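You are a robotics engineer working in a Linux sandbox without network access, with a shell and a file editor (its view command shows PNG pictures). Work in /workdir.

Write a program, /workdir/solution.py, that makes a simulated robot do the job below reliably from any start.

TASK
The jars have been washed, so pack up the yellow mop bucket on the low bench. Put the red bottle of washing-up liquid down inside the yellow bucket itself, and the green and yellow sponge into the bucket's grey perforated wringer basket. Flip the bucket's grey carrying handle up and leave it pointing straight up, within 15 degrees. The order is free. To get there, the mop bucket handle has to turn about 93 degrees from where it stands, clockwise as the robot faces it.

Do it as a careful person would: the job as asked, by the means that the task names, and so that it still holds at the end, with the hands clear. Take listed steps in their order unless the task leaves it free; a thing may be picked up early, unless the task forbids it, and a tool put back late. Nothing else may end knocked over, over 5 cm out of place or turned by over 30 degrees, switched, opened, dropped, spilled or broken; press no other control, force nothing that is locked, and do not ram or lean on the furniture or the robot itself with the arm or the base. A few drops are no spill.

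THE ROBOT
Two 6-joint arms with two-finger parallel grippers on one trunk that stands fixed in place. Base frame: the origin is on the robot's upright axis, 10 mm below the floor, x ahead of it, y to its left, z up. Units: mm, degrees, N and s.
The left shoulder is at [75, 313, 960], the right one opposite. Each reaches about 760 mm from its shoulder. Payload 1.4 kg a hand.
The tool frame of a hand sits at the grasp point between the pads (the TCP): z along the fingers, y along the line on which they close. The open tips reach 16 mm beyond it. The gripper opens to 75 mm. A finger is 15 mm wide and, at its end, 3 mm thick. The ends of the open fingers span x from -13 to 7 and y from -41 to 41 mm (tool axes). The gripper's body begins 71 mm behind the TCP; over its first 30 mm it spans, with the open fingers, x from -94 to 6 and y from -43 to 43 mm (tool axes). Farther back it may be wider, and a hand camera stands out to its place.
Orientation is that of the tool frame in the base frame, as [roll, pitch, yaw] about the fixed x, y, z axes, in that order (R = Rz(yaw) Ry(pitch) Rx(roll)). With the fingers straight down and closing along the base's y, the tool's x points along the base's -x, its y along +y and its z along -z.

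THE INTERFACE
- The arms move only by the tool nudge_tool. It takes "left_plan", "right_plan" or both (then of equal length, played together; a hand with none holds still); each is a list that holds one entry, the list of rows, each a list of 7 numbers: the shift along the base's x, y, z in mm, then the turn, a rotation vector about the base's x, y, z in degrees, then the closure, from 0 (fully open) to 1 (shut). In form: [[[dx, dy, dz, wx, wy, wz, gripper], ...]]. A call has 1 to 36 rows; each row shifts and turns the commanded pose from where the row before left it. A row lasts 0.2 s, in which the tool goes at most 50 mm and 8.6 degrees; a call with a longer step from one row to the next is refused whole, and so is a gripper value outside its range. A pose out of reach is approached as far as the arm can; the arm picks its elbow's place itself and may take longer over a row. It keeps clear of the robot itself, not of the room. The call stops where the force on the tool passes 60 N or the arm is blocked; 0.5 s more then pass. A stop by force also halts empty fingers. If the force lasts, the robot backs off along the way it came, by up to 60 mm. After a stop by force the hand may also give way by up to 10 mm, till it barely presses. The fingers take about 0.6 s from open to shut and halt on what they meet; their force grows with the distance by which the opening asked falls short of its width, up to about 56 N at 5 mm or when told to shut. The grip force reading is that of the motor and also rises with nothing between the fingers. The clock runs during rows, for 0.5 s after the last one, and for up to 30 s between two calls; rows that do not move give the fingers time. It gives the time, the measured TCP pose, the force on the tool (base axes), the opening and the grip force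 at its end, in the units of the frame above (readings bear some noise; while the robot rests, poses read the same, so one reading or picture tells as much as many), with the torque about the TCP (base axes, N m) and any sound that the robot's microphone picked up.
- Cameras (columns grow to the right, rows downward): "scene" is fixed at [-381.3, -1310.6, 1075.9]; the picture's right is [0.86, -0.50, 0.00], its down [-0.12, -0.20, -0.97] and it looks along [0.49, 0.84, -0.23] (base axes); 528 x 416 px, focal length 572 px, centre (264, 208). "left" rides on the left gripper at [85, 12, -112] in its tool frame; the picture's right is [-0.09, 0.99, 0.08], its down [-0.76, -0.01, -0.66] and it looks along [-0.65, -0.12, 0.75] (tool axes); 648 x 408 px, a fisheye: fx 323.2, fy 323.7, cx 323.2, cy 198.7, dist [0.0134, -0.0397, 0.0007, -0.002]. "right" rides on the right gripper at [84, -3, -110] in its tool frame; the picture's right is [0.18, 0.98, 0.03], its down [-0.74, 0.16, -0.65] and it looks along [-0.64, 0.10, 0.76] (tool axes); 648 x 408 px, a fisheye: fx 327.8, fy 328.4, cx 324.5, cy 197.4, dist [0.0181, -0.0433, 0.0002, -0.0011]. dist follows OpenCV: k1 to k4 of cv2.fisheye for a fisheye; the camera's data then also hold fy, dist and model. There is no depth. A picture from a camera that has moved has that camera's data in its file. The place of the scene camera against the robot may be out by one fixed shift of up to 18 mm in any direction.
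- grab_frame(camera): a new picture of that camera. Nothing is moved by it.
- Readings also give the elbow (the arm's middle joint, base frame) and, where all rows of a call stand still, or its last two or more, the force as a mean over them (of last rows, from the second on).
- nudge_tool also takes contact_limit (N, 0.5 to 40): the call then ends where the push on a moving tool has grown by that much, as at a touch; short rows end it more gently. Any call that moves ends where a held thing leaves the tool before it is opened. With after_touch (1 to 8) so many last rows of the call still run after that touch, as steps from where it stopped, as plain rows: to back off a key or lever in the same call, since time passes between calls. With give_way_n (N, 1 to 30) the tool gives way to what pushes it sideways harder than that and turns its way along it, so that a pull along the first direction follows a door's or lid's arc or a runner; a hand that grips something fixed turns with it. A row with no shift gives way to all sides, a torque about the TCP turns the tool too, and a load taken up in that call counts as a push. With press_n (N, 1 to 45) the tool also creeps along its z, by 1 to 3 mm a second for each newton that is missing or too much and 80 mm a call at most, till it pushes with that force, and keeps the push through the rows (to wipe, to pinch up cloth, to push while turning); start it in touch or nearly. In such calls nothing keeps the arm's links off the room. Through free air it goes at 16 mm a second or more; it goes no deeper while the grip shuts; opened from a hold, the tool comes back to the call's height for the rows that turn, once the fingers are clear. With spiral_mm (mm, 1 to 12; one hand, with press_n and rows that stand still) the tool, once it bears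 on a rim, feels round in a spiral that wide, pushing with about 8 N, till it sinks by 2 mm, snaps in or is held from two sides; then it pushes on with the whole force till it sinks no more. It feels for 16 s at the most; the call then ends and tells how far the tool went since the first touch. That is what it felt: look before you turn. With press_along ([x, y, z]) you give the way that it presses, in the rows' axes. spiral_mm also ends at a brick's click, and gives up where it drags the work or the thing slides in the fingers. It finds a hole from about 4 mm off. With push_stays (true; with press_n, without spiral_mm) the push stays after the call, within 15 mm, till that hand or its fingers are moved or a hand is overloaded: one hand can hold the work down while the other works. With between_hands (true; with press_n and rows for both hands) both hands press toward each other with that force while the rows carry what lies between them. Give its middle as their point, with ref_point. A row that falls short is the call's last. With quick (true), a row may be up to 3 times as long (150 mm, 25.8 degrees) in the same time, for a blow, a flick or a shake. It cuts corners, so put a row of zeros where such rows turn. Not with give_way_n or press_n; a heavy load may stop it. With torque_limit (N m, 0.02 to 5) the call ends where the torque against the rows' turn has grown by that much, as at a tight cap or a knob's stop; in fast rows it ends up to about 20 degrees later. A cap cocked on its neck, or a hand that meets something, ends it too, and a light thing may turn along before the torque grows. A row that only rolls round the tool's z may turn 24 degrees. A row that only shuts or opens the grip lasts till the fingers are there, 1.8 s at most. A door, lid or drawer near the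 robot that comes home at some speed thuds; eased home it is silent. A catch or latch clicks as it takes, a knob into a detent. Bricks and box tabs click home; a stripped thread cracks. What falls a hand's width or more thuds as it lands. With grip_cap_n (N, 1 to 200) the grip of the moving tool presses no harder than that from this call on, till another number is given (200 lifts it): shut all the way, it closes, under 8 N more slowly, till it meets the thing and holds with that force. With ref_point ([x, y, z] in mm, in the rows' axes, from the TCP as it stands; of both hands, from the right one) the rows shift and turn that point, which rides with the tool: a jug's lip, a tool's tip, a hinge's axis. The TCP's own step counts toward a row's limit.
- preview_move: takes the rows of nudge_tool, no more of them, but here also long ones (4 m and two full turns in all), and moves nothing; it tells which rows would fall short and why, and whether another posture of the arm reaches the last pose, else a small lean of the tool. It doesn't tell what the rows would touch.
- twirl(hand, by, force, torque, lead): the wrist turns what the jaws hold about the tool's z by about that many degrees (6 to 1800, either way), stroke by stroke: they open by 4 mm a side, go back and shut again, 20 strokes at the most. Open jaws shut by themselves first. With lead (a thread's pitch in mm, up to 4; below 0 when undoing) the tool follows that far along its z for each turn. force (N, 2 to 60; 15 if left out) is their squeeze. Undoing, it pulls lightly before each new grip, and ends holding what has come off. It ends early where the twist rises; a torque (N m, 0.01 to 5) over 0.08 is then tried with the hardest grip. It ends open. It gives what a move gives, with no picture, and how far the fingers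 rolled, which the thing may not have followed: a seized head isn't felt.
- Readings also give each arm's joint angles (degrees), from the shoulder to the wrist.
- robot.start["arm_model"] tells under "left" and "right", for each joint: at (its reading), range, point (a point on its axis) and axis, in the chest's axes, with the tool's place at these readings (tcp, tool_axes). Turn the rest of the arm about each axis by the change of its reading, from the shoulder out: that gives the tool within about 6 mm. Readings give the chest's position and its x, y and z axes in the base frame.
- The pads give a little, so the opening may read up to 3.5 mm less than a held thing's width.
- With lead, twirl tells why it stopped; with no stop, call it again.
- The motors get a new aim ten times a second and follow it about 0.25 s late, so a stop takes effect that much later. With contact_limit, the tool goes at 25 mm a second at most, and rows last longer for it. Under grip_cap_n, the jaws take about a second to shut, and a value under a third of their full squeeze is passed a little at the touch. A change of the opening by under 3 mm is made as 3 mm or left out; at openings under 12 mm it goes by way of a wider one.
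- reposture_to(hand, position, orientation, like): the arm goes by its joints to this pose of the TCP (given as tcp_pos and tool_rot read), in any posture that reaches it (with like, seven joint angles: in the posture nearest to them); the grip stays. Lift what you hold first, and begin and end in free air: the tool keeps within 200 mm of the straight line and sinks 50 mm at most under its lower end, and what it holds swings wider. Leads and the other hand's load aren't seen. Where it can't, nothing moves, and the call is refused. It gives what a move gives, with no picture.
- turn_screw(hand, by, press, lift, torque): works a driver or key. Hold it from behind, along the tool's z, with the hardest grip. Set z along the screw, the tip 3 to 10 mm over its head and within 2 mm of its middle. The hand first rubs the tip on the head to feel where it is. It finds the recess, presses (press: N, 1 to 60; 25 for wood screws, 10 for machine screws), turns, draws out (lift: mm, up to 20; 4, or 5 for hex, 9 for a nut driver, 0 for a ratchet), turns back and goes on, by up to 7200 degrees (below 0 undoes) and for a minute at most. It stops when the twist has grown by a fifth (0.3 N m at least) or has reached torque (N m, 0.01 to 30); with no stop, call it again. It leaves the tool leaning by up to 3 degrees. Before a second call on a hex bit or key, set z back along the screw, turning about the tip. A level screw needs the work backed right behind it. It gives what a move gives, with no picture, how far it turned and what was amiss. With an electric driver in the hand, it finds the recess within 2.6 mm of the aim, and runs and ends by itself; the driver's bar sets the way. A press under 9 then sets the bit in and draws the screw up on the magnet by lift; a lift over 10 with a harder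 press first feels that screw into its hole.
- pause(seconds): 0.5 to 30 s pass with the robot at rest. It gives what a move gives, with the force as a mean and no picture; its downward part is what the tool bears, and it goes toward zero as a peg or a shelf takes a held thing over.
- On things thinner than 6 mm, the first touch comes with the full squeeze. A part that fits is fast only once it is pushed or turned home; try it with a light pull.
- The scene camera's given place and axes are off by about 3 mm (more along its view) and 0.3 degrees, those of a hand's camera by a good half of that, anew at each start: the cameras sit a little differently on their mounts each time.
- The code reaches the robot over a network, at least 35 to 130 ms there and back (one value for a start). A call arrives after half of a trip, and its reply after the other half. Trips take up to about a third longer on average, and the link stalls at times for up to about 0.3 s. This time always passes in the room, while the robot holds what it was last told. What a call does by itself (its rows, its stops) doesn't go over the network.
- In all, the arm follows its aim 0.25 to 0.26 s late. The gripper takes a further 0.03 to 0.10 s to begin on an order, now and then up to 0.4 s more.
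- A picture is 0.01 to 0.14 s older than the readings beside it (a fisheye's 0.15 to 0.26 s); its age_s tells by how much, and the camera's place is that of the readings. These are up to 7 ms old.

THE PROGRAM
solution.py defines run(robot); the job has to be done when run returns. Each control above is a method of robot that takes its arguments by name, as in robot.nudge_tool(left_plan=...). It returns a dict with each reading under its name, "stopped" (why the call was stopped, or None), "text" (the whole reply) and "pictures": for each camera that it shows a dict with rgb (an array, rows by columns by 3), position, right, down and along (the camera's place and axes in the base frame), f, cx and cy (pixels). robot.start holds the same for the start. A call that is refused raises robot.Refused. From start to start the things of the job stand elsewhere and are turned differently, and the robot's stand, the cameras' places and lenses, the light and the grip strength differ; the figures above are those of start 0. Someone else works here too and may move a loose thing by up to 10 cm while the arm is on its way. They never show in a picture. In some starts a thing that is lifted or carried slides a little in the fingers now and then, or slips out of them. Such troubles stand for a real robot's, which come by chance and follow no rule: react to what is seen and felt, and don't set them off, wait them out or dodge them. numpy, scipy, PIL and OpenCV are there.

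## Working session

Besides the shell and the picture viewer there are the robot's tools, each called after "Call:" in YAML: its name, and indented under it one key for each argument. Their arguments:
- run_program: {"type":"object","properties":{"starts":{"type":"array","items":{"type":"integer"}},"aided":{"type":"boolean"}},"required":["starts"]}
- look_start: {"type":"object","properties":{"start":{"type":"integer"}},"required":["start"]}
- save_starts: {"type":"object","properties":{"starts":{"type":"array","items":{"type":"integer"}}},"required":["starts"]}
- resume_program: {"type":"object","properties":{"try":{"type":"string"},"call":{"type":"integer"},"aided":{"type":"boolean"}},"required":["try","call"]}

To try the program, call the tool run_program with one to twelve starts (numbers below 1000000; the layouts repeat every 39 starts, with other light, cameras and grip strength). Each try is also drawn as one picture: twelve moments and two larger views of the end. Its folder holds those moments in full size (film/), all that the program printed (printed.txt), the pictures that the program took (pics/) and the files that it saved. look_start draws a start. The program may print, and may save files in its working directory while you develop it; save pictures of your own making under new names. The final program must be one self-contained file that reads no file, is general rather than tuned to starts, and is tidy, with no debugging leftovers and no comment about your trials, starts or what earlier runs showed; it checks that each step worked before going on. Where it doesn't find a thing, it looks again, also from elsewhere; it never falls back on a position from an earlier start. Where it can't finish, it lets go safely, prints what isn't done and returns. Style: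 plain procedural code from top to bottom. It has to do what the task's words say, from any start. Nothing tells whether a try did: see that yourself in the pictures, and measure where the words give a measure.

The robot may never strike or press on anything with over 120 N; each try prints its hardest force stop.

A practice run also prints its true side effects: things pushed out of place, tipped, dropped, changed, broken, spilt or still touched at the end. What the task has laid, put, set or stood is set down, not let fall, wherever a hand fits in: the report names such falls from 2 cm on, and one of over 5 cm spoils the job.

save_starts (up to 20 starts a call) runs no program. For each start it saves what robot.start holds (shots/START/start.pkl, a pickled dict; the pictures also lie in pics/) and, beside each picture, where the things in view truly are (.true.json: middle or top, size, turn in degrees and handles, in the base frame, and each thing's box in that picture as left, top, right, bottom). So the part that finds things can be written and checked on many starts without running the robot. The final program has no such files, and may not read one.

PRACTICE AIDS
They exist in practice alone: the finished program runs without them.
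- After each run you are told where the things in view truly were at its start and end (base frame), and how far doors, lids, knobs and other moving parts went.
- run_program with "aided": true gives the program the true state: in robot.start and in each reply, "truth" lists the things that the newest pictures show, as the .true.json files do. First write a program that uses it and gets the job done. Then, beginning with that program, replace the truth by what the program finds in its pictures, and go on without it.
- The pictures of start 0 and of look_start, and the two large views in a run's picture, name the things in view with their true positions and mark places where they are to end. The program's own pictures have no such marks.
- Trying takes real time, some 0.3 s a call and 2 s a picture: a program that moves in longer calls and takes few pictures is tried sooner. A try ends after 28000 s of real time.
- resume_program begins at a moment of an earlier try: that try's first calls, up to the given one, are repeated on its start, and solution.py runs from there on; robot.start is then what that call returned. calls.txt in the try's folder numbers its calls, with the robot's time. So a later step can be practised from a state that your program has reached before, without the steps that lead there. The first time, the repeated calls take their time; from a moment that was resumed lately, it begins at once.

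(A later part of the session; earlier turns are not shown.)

View /workdir/v/a.png

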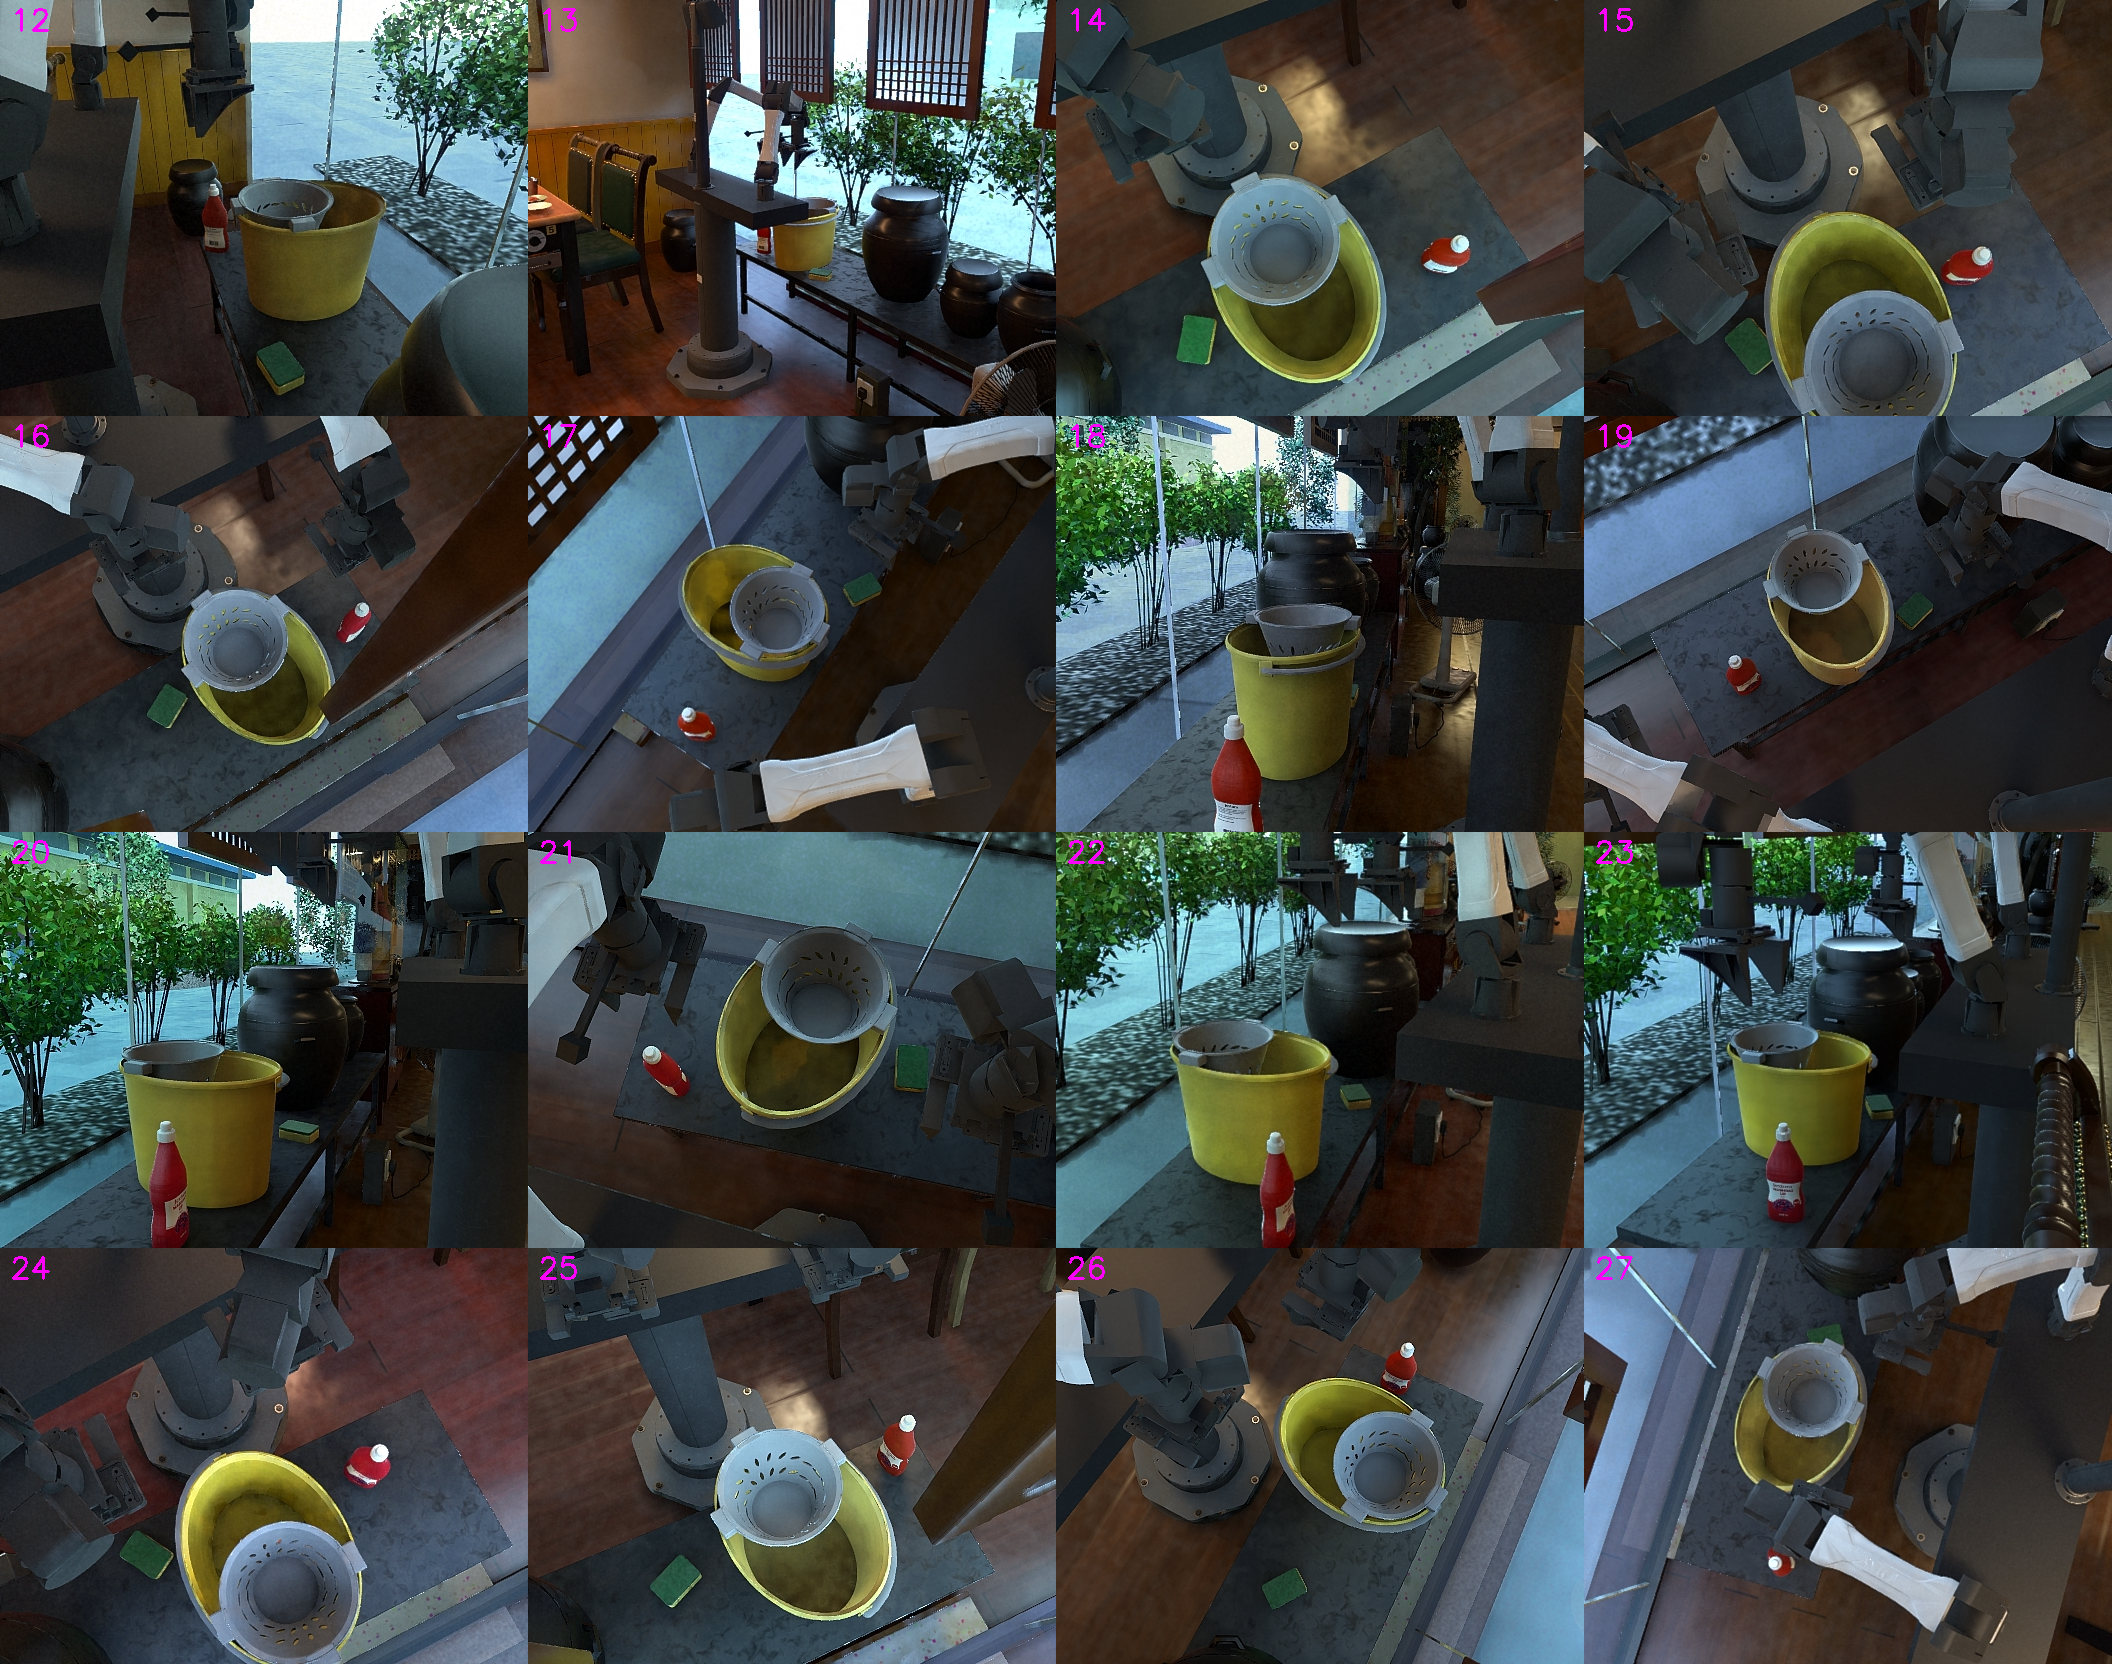

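View /workdir/v/c.png

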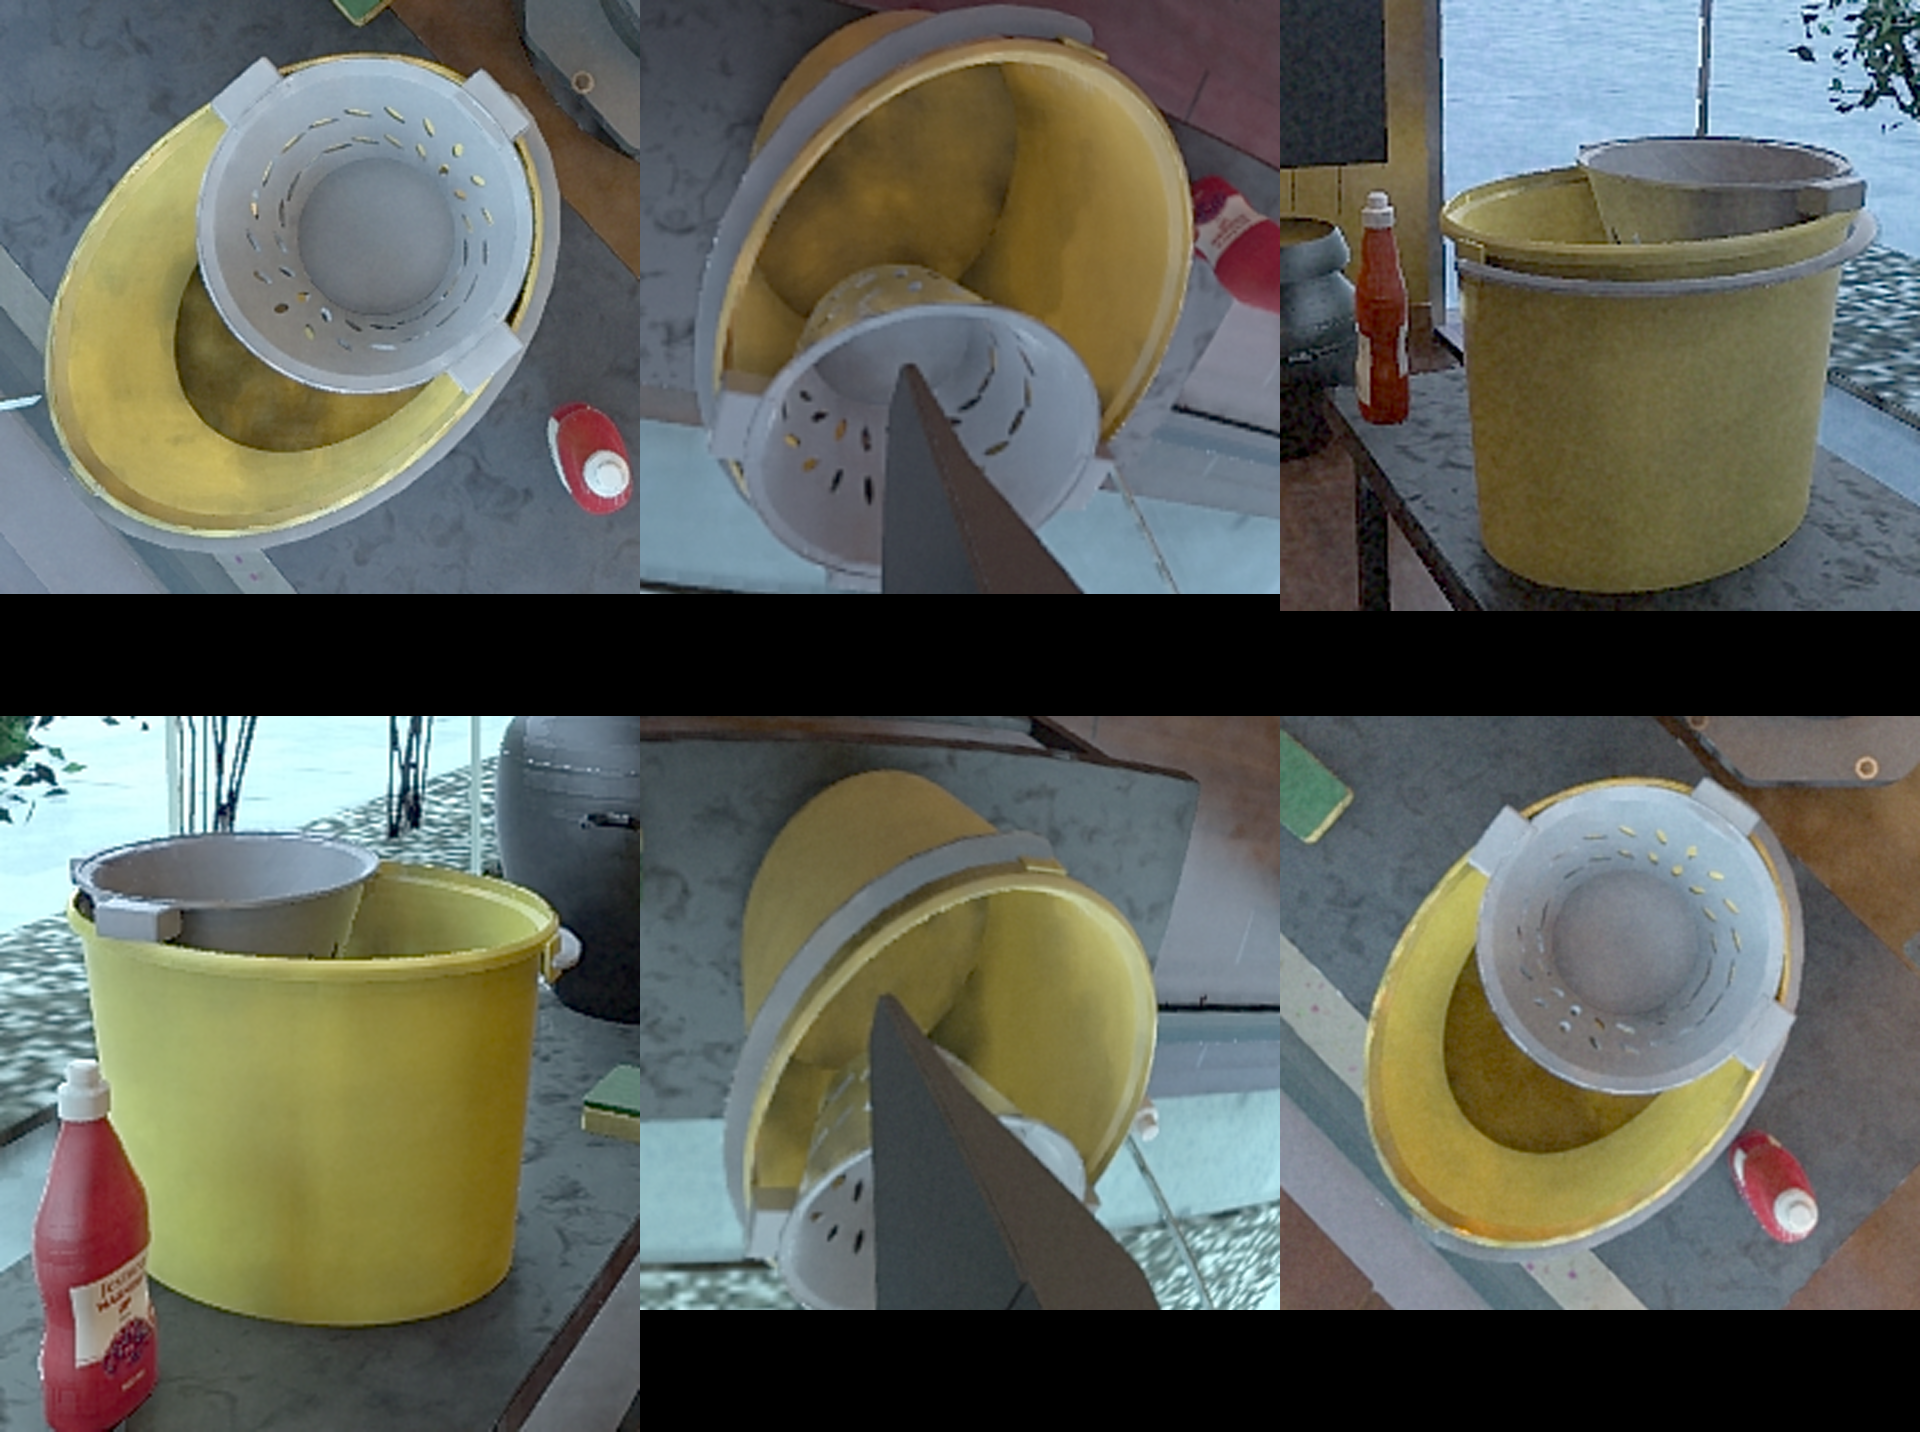

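```bash
cd /workdir; cat > common.py <<'E'
import json,pickle,numpy as np
def load(s):
    T={}
    for c in ['scene','left','right']:
        for t in json.load(open(f'shots/{s}/pics/000_{c}.true.json'))['things']:
            T.setdefault(t['name'],{}).update(t)
    return pickle.load(open(f'shots/{s}/start.pkl','rb')),T
E
python3 - <<'E'
from common import *
from scipy.spatial.transform import Rotation as R
np.set_printoptions(precision=0,suppress=True,linewidth=200)
for s in range(40):
    st,T=load(s)
    c=np.array(st['chest position'])
    shl=c+st['arm_model']['left']['point'][0];shr=c+st['arm_model']['right']['point'][0]
    shl[2]=shr[2]=c[2]
    sp=np.array(T['sponge']['centre']);b=np.array(T['washing-up liquid']['centre'])+[0,0,90];h=np.array(T['mop bucket handle']['handles'][0])
    f=lambda p,s:(round(np.hypot(*(p-s)[:2])),round((p-s)[2]))
    sc=st['pictures']['scene']
    print(s,c[2],shl[:2],'spR',f(sp,shr),'spL',f(sp,shl),'botL',f(b,shl),'hL',f(h,shl),'hR',f(h,shr),'L',np.array(st['left_tcp_pos']),'R',np.array(st['right_tcp_pos']),'cam',sc['position'],sc['f'])
print(load(1)[1]['jar lid'],load(15)[1]['jar lid'],load(23)[1]['jar lid'],load(34)[1]['jar lid'],load(13)[1]['mop bucket'],load(13)[1]['mop bucket handle'],load(29)[1]['mop bucket'])
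E
```

```text
0 960.0 [ 60. 300.] spR (527, -551) spL (702, -551) botL (512, -365) hL (625, -329) hR (786, -329) L [ 238.  489. 1014.] R [268. -47. 979.] cam [ -381. -1311.  1076.] 571.5
1 960.1 [ 60. 300.] spR (331, -567) spL (577, -567) botL (432, -381) hL (524, -345) hR (695, -345) L [352. 230. 996.] R [ 368. -142.  938.] cam [ 511.  121. 1539.] 571.5
2 960.0 [ 60. 300.] spR (348, -563) spL (596, -563) botL (521, -377) hL (599, -341) hR (565, -341) L [242. 488. 989.] R [ 317. -100.  948.] cam [ 82. 956. 922.] 471.7
3 960.0 [ 60. 300.] spR (443, -562) spL (658, -562) botL (464, -376) hL (431, -340) hR (673, -340) L [325. 224. 962.] R [268. -48. 966.] cam [ 428.  289. 1900.] 571.5
4 959.9 [ 60. 300.] spR (342, -564) spL (629, -564) botL (356, -378) hL (505, -342) hR (691, -342) L [369. 287. 918.] R [270. -39. 985.] cam [ -142. -1003.   962.] 539.0
5 960.1 [ 60. 300.] spR (457, -564) spL (634, -564) botL (506, -378) hL (514, -342) hR (858, -342) L [261. 298. 965.] R [273. -15. 952.] cam [ 582.  194. 1935.] 571.5
6 960.0 [ 60. 300.] spR (470, -559) spL (535, -559) botL (490, -373) hL (516, -337) hR (580, -337) L [204. 518. 960.] R [273. -11. 885.] cam [ 509.   81. 1559.] 503.7
7 960.1 [ 60. 300.] spR (405, -562) spL (556, -562) botL (284, -376) hL (574, -340) hR (576, -340) L [301. 257. 960.] R [323. -77. 936.] cam [ 111. -685.  848.] 400.4
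8 960.0 [ 60. 300.] spR (474, -569) spL (769, -569) botL (406, -382) hL (627, -346) hR (444, -346) L [317. 107. 939.] R [ 351. -180.  906.] cam [ 546. -154. 1596.] 444.7
9 960.1 [ 60. 300.] spR (468, -566) spL (765, -566) botL (410, -380) hL (618, -344) hR (534, -344) L [294. 162. 975.] R [ 359. -161.  932.] cam [ 502. -120. 1968.] 571.5
10 960.0 [ 60. 300.] spR (565, -560) spL (732, -560) botL (481, -374) hL (464, -338) hR (754, -338) L [317. 300. 911.] R [331. -43. 884.] cam [ 532.  150. 1603.] 557.3
11 960.0 [ 60. 300.] spR (677, -570) spL (553, -570) botL (258, -383) hL (252, -347) hR (789, -347) L [ 85. 649. 914.] R [271.  21. 901.] cam [ 470. -568.  926.] 410.8
12 960.1 [ 60. 300.] spR (371, -561) spL (557, -561) botL (289, -375) hL (489, -338) hR (723, -338) L [310. 283. 930.] R [273. -16. 884.] cam [ 222. -672. 1049.] 373.2
13 959.9 [ 60. 300.] spR (430, -559) spL (591, -559) botL (369, -373) hL (598, -337) hR (528, -337) L [358. 164. 914.] R [318. -95. 926.] cam [-1066. -2052.  1423.] 571.5
14 960.0 [ 60. 300.] spR (506, -555) spL (704, -555) botL (547, -369) hL (490, -332) hR (675, -332) L [291. 564. 918.] R [325. -70. 929.] cam [ 701.   29. 1620.] 552.5
15 960.0 [ 60. 300.] spR (395, -561) spL (669, -561) botL (479, -375) hL (661, -339) hR (465, -339) L [379. 110. 906.] R [ 353. -176.  912.] cam [ 567.  -84. 1526.] 541.4
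16 960.0 [ 60. 300.] spR (411, -570) spL (587, -570) botL (439, -384) hL (418, -348) hR (664, -348) L [399. 294. 924.] R [272. -28. 941.] cam [ 709.  -18. 1859.] 571.5
17 960.0 [ 60. 300.] spR (397, -556) spL (595, -556) botL (494, -369) hL (500, -333) hR (760, -333) L [204. 516. 978.] R [330. -42. 919.] cam [ 168.  528. 1918.] 571.5
18 960.0 [ 60. 300.] spR (378, -553) spL (607, -553) botL (409, -367) hL (351, -331) hR (461, -331) L [223. 501. 996.] R [325. -76. 942.] cam [ 144. 1014.  942.] 477.8
19 960.0 [ 60. 300.] spR (451, -565) spL (670, -565) botL (491, -378) hL (638, -342) hR (527, -342) L [324. 525. 955.] R [ 354. -172.  940.] cam [  69.  270. 1915.] 571.5
20 959.7 [ 60. 300.] spR (352, -569) spL (688, -569) botL (474, -383) hL (653, -347) hR (508, -347) L [275. 447. 978.] R [ 333. -210.  992.] cam [159. 925. 907.] 481.0
21 959.9 [ 60. 300.] spR (544, -557) spL (627, -557) botL (353, -371) hL (508, -335) hR (523, -335) L [374. 322. 926.] R [322. -86. 929.] cam [ 185.   87. 1562.] 552.3
22 960.0 [ 60. 300.] spR (427, -556) spL (686, -556) botL (341, -370) hL (627, -334) hR (601, -334) L [331. 216. 974.] R [318. -99. 945.] cam [ -41. 1112. 1119.] 571.5
23 960.0 [ 60. 300.] spR (342, -567) spL (647, -567) botL (381, -381) hL (672, -345) hR (506, -345) L [346. 500. 952.] R [ 329. -218.  911.] cam [ -42. 1188. 1177.] 571.5
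24 960.1 [ 60. 300.] spR (295, -569) spL (674, -569) botL (400, -383) hL (685, -347) hR (435, -347) L [273.  20. 967.] R [ 316. -234.  974.] cam [ 528. -119. 1530.] 522.1
25 960.1 [ 60. 300.] spR (475, -559) spL (629, -559) botL (358, -373) hL (438, -337) hR (718, -337) L [302. 256. 974.] R [268. -47. 983.] cam [ 775.   32. 1510.] 499.1
26 960.0 [ 60. 300.] spR (464, -561) spL (674, -561) botL (419, -374) hL (530, -338) hR (521, -338) L [340. 201. 958.] R [268. -45. 955.] cam [ 565. -122. 1571.] 458.2
27 960.1 [ 60. 300.] spR (510, -564) spL (759, -564) botL (435, -378) hL (434, -342) hR (474, -342) L [368. 228. 960.] R [ 307. -130.  967.] cam [ 363.  207. 1985.] 571.5
28 959.9 [ 60. 300.] spR (441, -555) spL (680, -555) botL (455, -369) hL (436, -333) hR (489, -333) L [360. 163. 943.] R [ 315. -111.  937.] cam [ 598.   48. 1940.] 571.5
29 959.9 [ 60. 300.] spR (553, -558) spL (761, -558) botL (448, -372) hL (478, -336) hR (604, -336) L [360. 166. 913.] R [ 360. -160.  911.] cam [ 698.    3. 1530.] 498.8
30 959.9 [ 60. 300.] spR (327, -568) spL (687, -568) botL (400, -382) hL (482, -346) hR (595, -346) L [298. 152. 991.] R [ 368. -137.  910.] cam [ 253. 1112. 1184.] 571.5
31 959.9 [ 60. 300.] spR (430, -553) spL (599, -553) botL (371, -367) hL (614, -330) hR (570, -330) L [365. 258. 946.] R [322. -81. 920.] cam [  33. -576. 1031.] 380.5
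32 959.8 [ 60. 300.] spR (336, -556) spL (608, -556) botL (552, -370) hL (639, -334) hR (541, -334) L [262. 467. 978.] R [ 295. -156.  994.] cam [ 266. 1290. 1132.] 571.5
33 960.1 [ 60. 300.] spR (397, -555) spL (698, -555) botL (395, -369) hL (463, -333) hR (560, -333) L [ 315.  237. 1017.] R [268. -46. 979.] cam [ 222.  900. 1034.] 415.2
34 960.0 [ 60. 300.] spR (432, -554) spL (625, -554) botL (320, -368) hL (684, -331) hR (715, -331) L [385. 220. 939.] R [318. -99. 927.] cam [207. 962. 856.] 452.0
35 959.8 [ 60. 300.] spR (387, -557) spL (708, -557) botL (419, -371) hL (678, -335) hR (738, -335) L [ 287.  173. 1004.] R [ 260.  -79. 1011.] cam [   62. -1115.  1078.] 531.3
36 960.0 [ 60. 300.] spR (460, -568) spL (647, -568) botL (338, -382) hL (424, -346) hR (638, -346) L [335. 212. 959.] R [ 262.  -73. 1005.] cam [ 522.  229. 1521.] 497.0
37 960.2 [ 60. 300.] spR (407, -571) spL (675, -571) botL (379, -384) hL (478, -348) hR (537, -348) L [357. 166. 907.] R [263. -69. 992.] cam [ 404.  872. 1002.] 411.6
38 959.8 [ 60. 300.] spR (397, -571) spL (627, -571) botL (534, -384) hL (677, -348) hR (571, -348) L [390. 214. 915.] R [ 317. -100.  930.] cam [ 514.  -25. 1562.] 504.1
39 959.9 [ 60. 300.] spR (527, -551) spL (701, -551) botL (512, -365) hL (625, -329) hR (786, -329) L [292. 562. 922.] R [262. -71. 998.] cam [ 594.  166. 1661.] 571.5
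{'name': 'jar lid', 'centre': [532.0, -499.0, 794.0], 'size': [295.0, 286.0, 54.0], 'yaw': -104.0, 'tilt': 0, 'foot_top_z': [767.0, 821.0], 'box': [-1, 61, 162, 285]} {'name': 'jar lid', 'centre': [553.0, -550.0, 800.0], 'size': [295.0, 286.0, 54.0], 'yaw': -46.0, 'tilt': 0, 'foot_top_z': [773.0, 827.0], 'box': [-9, 168, 167, 357]} {'name': 'jar lid', 'centre': [541.0, -500.0, 794.0], 'size': [295.0, 286.0, 54.0], 'yaw': -98.0, 'tilt': 0, 'foot_top_z': [767.0, 821.0], 'box': [1, 145, 177, 361]} {'name': 'jar lid', 'centre': [499.0, -450.0, 807.0], 'size': [295.0, 286.0, 54.0], 'yaw': -83.0, 'tilt': 0, 'foot_top_z': [780.0, 834.0], 'box': [5, 44, 183, 271]} {'name': 'mop bucket', 'top': [588.0, 80.0, 542.0], 'size': [376.0, 273.0, 290.0], 'yaw': 4.0, 'centre': [524.0, 76.0, 530.0], 'tilt': 0, 'foot_top_z': [385.0, 675.0], 'box': [332, 89, 500, 317]} {'name': 'mop bucket handle', 'centre': [530.0, -16.0, 626.0], 'handles': [[533.0, -66.0, 623.0]], 'moves': 'turns', 'axis': [1.0, 0.06, 0.0], 'pivot': [524.0, 76.0, 631.0], 'now': 93.0, 'shut_open': [93.0, -93.0], 'box': [325, 98, 454, 284]} {'name': 'mop bucket', 'top': [488.0, -42.0, 543.0], 'size': [376.0, 273.0, 290.0], 'yaw': -160.0, 'centre': [549.0, -20.0, 531.0], 'tilt': 0, 'foot_top_z': [386.0, 676.0], 'box': [310, 47, 513, 289]}
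```

```bash
cd /workdir; cat > solution.py <<'E'
import numpy as np, pickle
def run(robot):
    print(robot.start['text'])
    print(robot.start.keys())
    print([a for a in dir(robot) if not a.startswith('_')])
    r=robot.nudge_tool(left_plan=[[[20,-20,-5,0,0,0,0]]*6])
    print(r.keys(), r['pictures'].keys()); print(r['text'])
    for i in range(3):
        r=robot.nudge_tool(left_plan=[[[0,0,0,0,0,0,0]]*2])
        print(r['left_tcp_pos'],r['left_tool_rot'],r['right_tcp_pos'],r['left_wrist_force'],r['t'],list(r['pictures'].keys()))
    for i in range(4):
        r=robot.nudge_tool(left_plan=[[[0,0,3,0,0,0,0]]])
        print(r['left_tcp_pos'],r['left_tool_rot'],r['left_wrist_force'],r['t'])
    for i in range(4):
        r=robot.nudge_tool(left_plan=[[[0,0,-3,0,0,0,0]]])
        print(r['left_tcp_pos'],r['left_tool_rot'],r['left_wrist_force'],r['t'])
    for i in range(4):
        r=robot.nudge_tool(left_plan=[[[0,3,0,0,0,0,0]]])
        print(r['left_tcp_pos'],r['left_tool_rot'],r['left_wrist_force'],r['t'])
    for i in range(4):
        r=robot.nudge_tool(left_plan=[[[0,-3,0,0,0,0,0]]])
        print(r['left_tcp_pos'],r['left_tool_rot'],r['left_wrist_force'],r['t'])
    r=robot.grab_frame(camera='left')
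    print(r.keys(), r['text'])
    r=robot.preview_move(left_plan=[[[500,0,-200,0,0,0,0]]])
    print(r)
    r=robot.preview_move(left_plan=[[[50,0,-20,0,0,0,0]]])
    print(r)
    r=robot.reposture_to(hand='right',position=[350,-200,900],orientation=[180,0,180])
    print(r['text'])
    r=robot.nudge_tool(right_plan=[[[0,0,0,0,0,0,1]]])
    print(r['text'])
    r=robot.grab_frame(camera='right')
    r=robot.grab_frame(camera='scene')
    r=robot.pause(seconds=1)
    print(r['text'])
E
```

```text
(no output)
```

Call:
run_program:
  starts: [23]
  aided: true

```text
start 23: the program ran to its end; ended at 22 s after 28 calls; force stops 0; side effects: none; picture: runs/003_start23/film.png
truly, at the start (base frame, mm): washing-up liquid middle [440.0, 278.0, 489.0], turned -169.0 degrees; sponge middle [398.0, -251.0, 393.0]; mop bucket handle middle [546.0, -112.0, 618.0], turned to 93.0 degrees (shut 93.0, open -93.0); jar lid middle [541.0, -500.0, 794.0], turned -98.0 degrees
truly, at the end (base frame, mm): washing-up liquid middle [440.0, 278.0, 489.0], turned -169.0 degrees; sponge middle [398.0, -251.0, 393.0]; mop bucket handle middle [546.0, -112.0, 618.0], turned to 93.0 degrees (shut 93.0, open -93.0); jar lid middle [541.0, -500.0, 794.0], turned -98.0 degrees
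truly, parts that move: mop bucket handle turns from 93 (shut) to -93 (open) degrees: 93 at the start, 93 to 93 on the way, 93 at the end
], 'moves': 'turns', 'axis': [1.0, 0.02, 0.0], 'pivot': [544.0, -20.0, 623.0], 'now': 93.0, 'shut_open': [93.0, -93.0]}, {'name': 'jar lid', 'centre': [541.0, -500.0, 794.0], 'size': [295.0, 286.0, 54.0], 'yaw': -98.0, 'tilt': 0, 'foot_top_z': [767.0, 821.0]}], 'pictures': {}}
t: 18.6
left_tcp_pos: [466.4, 381.7, 922.5]
left_tool_rot: [179.5, 0.4, 180.0]
left_wrist_force: [2.3, 1.3, 0.5]
left_moment: [-0.04, 0.02, -0.04]
left_width: 75.1
left_grasp_force: 0.1
left_joint angles: [-10.1, 44.2, 0.0, 56.5, 78.9, 90.4, -10.1]
left_elbow: [260.9, 336.0, 1149.1]
right_tcp_pos: [346.9, -201.4, 900.8]
right_tool_rot: [180.0, -0.1, 180.0]
right_wrist_force: [-4.8, -1.8, -1.5]
right_moment: [0.04, -0.01, 0.05]
right_width: 75.1
right_grasp_force: 0.1
right_joint angles: [16.6, 18.4, 0.0, 101.4, 60.3, 90.0, 16.6]
right_elbow: [159.0, -271.1, 1211.1]
chest position: [-0.1, 0.1, 960.0]
chest axes: [[1.0, 0.0, 0.0], [0.0, 1.0, 0.0], [0.0, 0.0, 1.0]]
t: 19.8
left_tcp_pos: [466.4, 381.7, 922.5]
left_tool_rot: [179.5, 0.4, 180.0]
left_wrist_force: [1.6, 1.6, 0.1]
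left_mean force: [2.24, 0.89, 1.11]
left_moment: [-0.05, 0.03, 0.01]
left_width: 75.1
left_grasp_force: 0.0
left_joint angles: [-10.1, 44.2, 0.0, 56.5, 78.9, 90.4, -10.1]
left_elbow: [260.9, 336.0, 1149.1]
right_tcp_pos: [348.3, -200.9, 900.6]
right_tool_rot: [179.9, -0.1, 179.9]
right_wrist_force: [-2.2, -0.9, 0.4]
right_mean force: [-3.66, -1.4, -0.74]
right_moment: [0.0, 0.01, -0.01]
right_width: 0.0
right_grasp_force: 36.0
right_joint angles: [16.5, 18.6, 0.0, 101.1, 60.3, 89.9, 16.6]
right_elbow: [160.0, -270.0, 1210.1]
right joints allow a turn about the tool's z of: [100.0, -140.0]
chest position: [-0.1, 0.1, 960.0]
chest axes: [[1.0, 0.0, 0.0], [0.0, 1.0, 0.0], [0.0, 0.0, 1.0]]
t: 21.6
left_tcp_pos: [466.4, 381.7, 922.5]
left_tool_rot: [179.5, 0.4, 180.0]
left_wrist_force: [2.9, 0.6, 1.3]
left_mean force: [2.33, 0.93, 1.21]
left_moment: [-0.05, 0.0, -0.06]
left_width: 75.1
left_grasp_force: 0.2
left_joint angles: [-10.1, 44.2, 0.0, 56.5, 78.9, 90.4, -10.1]
left_elbow: [260.9, 336.0, 1149.1]
right_tcp_pos: [348.3, -200.9, 900.6]
right_tool_rot: [179.9, -0.1, 179.9]
right_wrist_force: [-2.0, -0.6, 0.1]
right_mean force: [-2.43, -0.7, -0.16]
right_moment: [0.02, 0.01, 0.02]
right_width: 0.0
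right_grasp_force: 36.2
right_joint angles: [16.5, 18.6, 0.0, 101.1, 60.3, 89.9, 16.6]
right_elbow: [160.0, -270.0, 1210.1]
chest position: [-0.1, 0.1, 960.0]
chest axes: [[1.0, 0.0, 0.0], [0.0, 1.0, 0.0], [0.0, 0.0, 1.0]]
```

```bash
cd /workdir; ls -R runs/003_start23 | head -50; cut -c1-900 runs/003_start23/printed.txt | sed -n 18,85p; cat runs/003_start23/calls.txt | cut -c1-150
```

```text
runs/003_start23:
calls.txt
film
film.png
pics
printed.txt
solution.py

runs/003_start23/film:
00_0s.png
01_0s.png
02_6s.png
03_6s.png
04_11s.png
05_11s.png
06_17s.png
07_17s.png
08_20s.png
09_20s.png
10_22s.png
11_22s.png

runs/003_start23/pics:
000_left.json
000_left.png
000_right.json
000_right.png
000_scene.json
000_scene.png
024_left.json
024_left.png
029_right.json
029_right.png
030_scene.json
030_scene.png
chest position: [-0.1, 0.1, 960.0]
chest axes: [[1.0, 0.0, 0.0], [0.0, 1.0, 0.0], [0.0, 0.0, 1.0]]
dict_keys(['stopped', 'text', 't', 'left_tcp_pos', 'left_tool_rot', 'left_wrist_force', 'left_moment', 'left_width', 'left_grasp_force', 'left_joint angles', 'left_elbow', 'right_tcp_pos', 'right_tool_rot', 'right_wrist_force', 'right_moment', 'right_width', 'right_grasp_force', 'right_joint angles', 'right_elbow', 'chest position', 'chest axes', 'truth', 'pictures', 'arm_model'])
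['Refused', 'start']
dict_keys(['stopped', 'text', 't', 'left_tcp_pos', 'left_tool_rot', 'left_wrist_force', 'left_moment', 'left_width', 'left_grasp_force', 'left_joint angles', 'left_elbow', 'right_tcp_pos', 'right_tool_rot', 'right_wrist_force', 'right_moment', 'right_width', 'right_grasp_force', 'right_joint angles', 'right_elbow', "left joints allow a turn about the tool's z of", 'chest position', 'chest axes', 'truth', 'pictures']) dict_keys([])
t: 1.8
left_tcp_pos: [466.3, 377.6, 923.0]
left_tool_rot: [179.4, 0.8, 180.0]
left_wrist_force: [-12.3, -2.1, -2.7]
left_moment: [-0.02, -0.08, -0.1]
left_width: 75.1
left_grasp_force: 0.0
left_joint angles: [-9.6, 43.4, 0.0, 57.7, 78.1, 90.4, -9.6]
left_elbow: [258.0, 333.9, 1152.1]
right_tcp_pos: [328.9, -218.0, 911.1]
right_tool_rot: [179.7, 0.0, 179.8]
right_wrist_force: [0.4, 0.1, 0.3]
right_moment: [-0.01, -0.02, 0.01]
right_width: 75.1
right_grasp_force: 0.1
right_joint angles: [14.5, 13.1, 0.0, 105.8, 61.1, 89.7, 14.7]
right_elbow: [137.0, -279.9, 1216.8]
left joints allow a turn about the tool's z of: [110.0, -130.0]
chest position: [-0.1, 0.1, 960.0]
chest axes: [[1.0, 0.0, 0.0], [0.0, 1.0, 0.0], [0.0, 0.0, 1.0]]
[466.7, 377.6, 923.3] [179.4, 0.9, 179.9] [328.9, -217.8, 911.1] [-6.3, -0.9, -2.0] 2.8 []
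[466.7, 377.6, 923.3] [179.4, 0.9, 179.9] [328.9, -217.8, 911.1] [-6.9, -0.9, -1.4] 3.8 []
[466.7, 377.6, 923.3] [179.4, 0.9, 179.9] [328.9, -217.8, 911.1] [-7.4, -0.7, -1.6] 4.8 []
[466.4, 377.9, 927.1] [179.4, 0.9, 180.0] [-6.7, -0.9, -2.3] 5.6
[467.0, 378.3, 930.2] [179.5, 0.7, -180.0] [-6.6, -1.1, -2.7] 6.4
[467.8, 378.7, 933.1] [179.4, 0.9, -179.9] [2.5, 0.2, 0.2] 7.2
[466.7, 378.0, 935.5] [179.5, 0.6, 180.0] [-9.9, -1.8, -1.3] 8.0
[467.8, 377.3, 934.5] [179.4, 0.9, 179.9] [2.0, -0.7, 2.7] 8.7
[466.8, 378.1, 931.0] [179.5, 0.6, 180.0] [2.0, 0.4, 0.9] 9.5
[466.8, 378.1, 928.3] [179.5, 0.5, 180.0] [1.6, 0.5, 0.8] 10.3
[466.7, 378.7, 923.6] [179.5, 0.5, -179.9] [3.3, 0.0, 1.8] 11.1
[466.3, 380.6, 923.8] [179.5, 0.4, -179.8] [-0.6, -0.5, 1.1] 11.9
[465.7, 383.0, 923.9] [179.5, 0.4, -179.8] [-4.6, -1.1, -0.1] 12.7
[466.3, 386.4, 924.1] [179.5, 0.6, -179.8] [-7.1, -2.1, -1.3] 13.5
[466.3, 389.6, 924.4] [179.4, 0.7, -179.8] [-3.9, -1.4, -0.2] 14.3
[466.5, 388.5, 924.3] [179.4, 0.7, -179.9] [-1.6, -1.0, -0.4] 15.1
[466.8, 387.0, 924.2] [179.4, 0.7, -179.9] [2.3, 0.3, 1.3] 15.9
[465.9, 384.3, 922.7] [179.5, 0.4, -179.9] [-3.7, 0.2, -1.4] 16.7
[466.4, 381.7, 922.5] [179.5, 0.4, 180.0] [1.5, 0.5, 0.2] 17.5
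dict_keys(['stopped', 'text', 'taken', 'truth', 'pictures']) taken
{'stopped': None, 'text': 'left hand would fall short: row 1 (row 1: joint 4 at its end (1 is at the shoulder); short by 494.0 mm and 0.0 degrees; no clear posture reaches the last pose from here)', 'left hand would fall short': 'row 1 (row 1: joint 4 at its end (1 is at the shoulder); short by 494.0 mm and 0.0 degrees; no clear posture reaches the last pose from here)', 'truth': [{'name': 'washing-up liquid', 'centre': [440.0, 278.0, 489.0], 'size': [78.0, 50.0, 225.0], 'yaw': -169.0, 'tilt': 0, 'foot_top_z': [377.0, 602.0]}, {'name': 'sponge', 'centre': [398.0, -251.0, 393.0], 'corners': [[446.0, -275.0, 380.0], [401.0, -197.0, 380.0], [349.0, -227.0, 380.0], [394.0, -305.0, 394.0]], 'top_z': 409.0}, {'name': 'mop bucket handle', 'centre': [546.0, -112.0, 618.0], 'handles': [[547.0, -163.0, 615.0]], 'moves': 'turns', 'axis': [1.0, 0.02, 0.0], 'pivot': [544.0, -20.0, 623.0], 'now': 93.0
{'stopped': None, 'text': 'left hand would fall short: row 1 (row 1: joint 4 at its end (1 is at the shoulder); short by 9.0 mm and 0.0 degrees; no clear posture reaches the last pose from here; it does with the tool turned by [15.0, 0.0, 0.0] degrees about the base axes)', 'left hand would fall short': 'row 1 (row 1: joint 4 at its end (1 is at the shoulder); short by 9.0 mm and 0.0 degrees; no clear posture reaches the last pose from here; it does with the tool turned by [15.0, 0.0, 0.0] degrees about the base axes)', 'truth': [{'name': 'washing-up liquid', 'centre': [440.0, 278.0, 489.0], 'size': [78.0, 50.0, 225.0], 'yaw': -169.0, 'tilt': 0, 'foot_top_z': [377.0, 602.0]}, {'name': 'sponge', 'centre': [398.0, -251.0, 393.0], 'corners': [[446.0, -275.0, 380.0], [401.0, -197.0, 380.0], [349.0, -227.0, 380.0], [394.0, -305.0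, 394.0]], 'top_z': 409.0}, {'name': 'mop bucket handle', 'centr
t: 18.6
left_tcp_pos: [466.4, 381.7, 922.5]
left_tool_rot: [179.5, 0.4, 180.0]
left_wrist_force: [2.3, 1.3, 0.5]
left_moment: [-0.04, 0.02, -0.04]
left_width: 75.1
left_grasp_force: 0.1
left_joint angles: [-10.1, 44.2, 0.0, 56.5, 78.9, 90.4, -10.1]
left_elbow: [260.9, 336.0, 1149.1]
right_tcp_pos: [346.9, -201.4, 900.8]
right_tool_rot: [180.0, -0.1, 180.0]
right_wrist_force: [-4.8, -1.8, -1.5]
right_moment: [0.04, -0.01, 0.05]
right_width: 75.1
right_grasp_force: 0.1
right_joint angles: [16.6, 18.4, 0.0, 101.4, 60.3, 90.0, 16.6]
right_elbow: [159.0, -271.1, 1211.1]
chest position: [-0.1, 0.1, 960.0]
chest axes: [[1.0, 0.0, 0.0], [0.0, 1.0, 0.0], [0.0, 0.0, 1.0]]
t: 19.8
left_tcp_pos: [466.4, 381.7, 922.5]
1 1.8 s nudge_tool
2 2.8 s nudge_tool
3 3.8 s nudge_tool
4 4.8 s nudge_tool
5 5.6 s nudge_tool
6 6.4 s nudge_tool
7 7.2 s nudge_tool
8 8.0 s nudge_tool
9 8.7 s nudge_tool
10 9.5 s nudge_tool
11 10.3 s nudge_tool
12 11.1 s nudge_tool
13 11.9 s nudge_tool
14 12.7 s nudge_tool
15 13.5 s nudge_tool
16 14.3 s nudge_tool
17 15.1 s nudge_tool
18 15.9 s nudge_tool
19 16.7 s nudge_tool
20 17.5 s nudge_tool
21 17.6 s grab_frame
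22 17.7 s preview_move
23 17.7 s preview_move
24 18.6 s reposture_to
25 19.8 s nudge_tool
26 19.9 s grab_frame
27 20.0 s grab_frame
28 21.6 s pause
```

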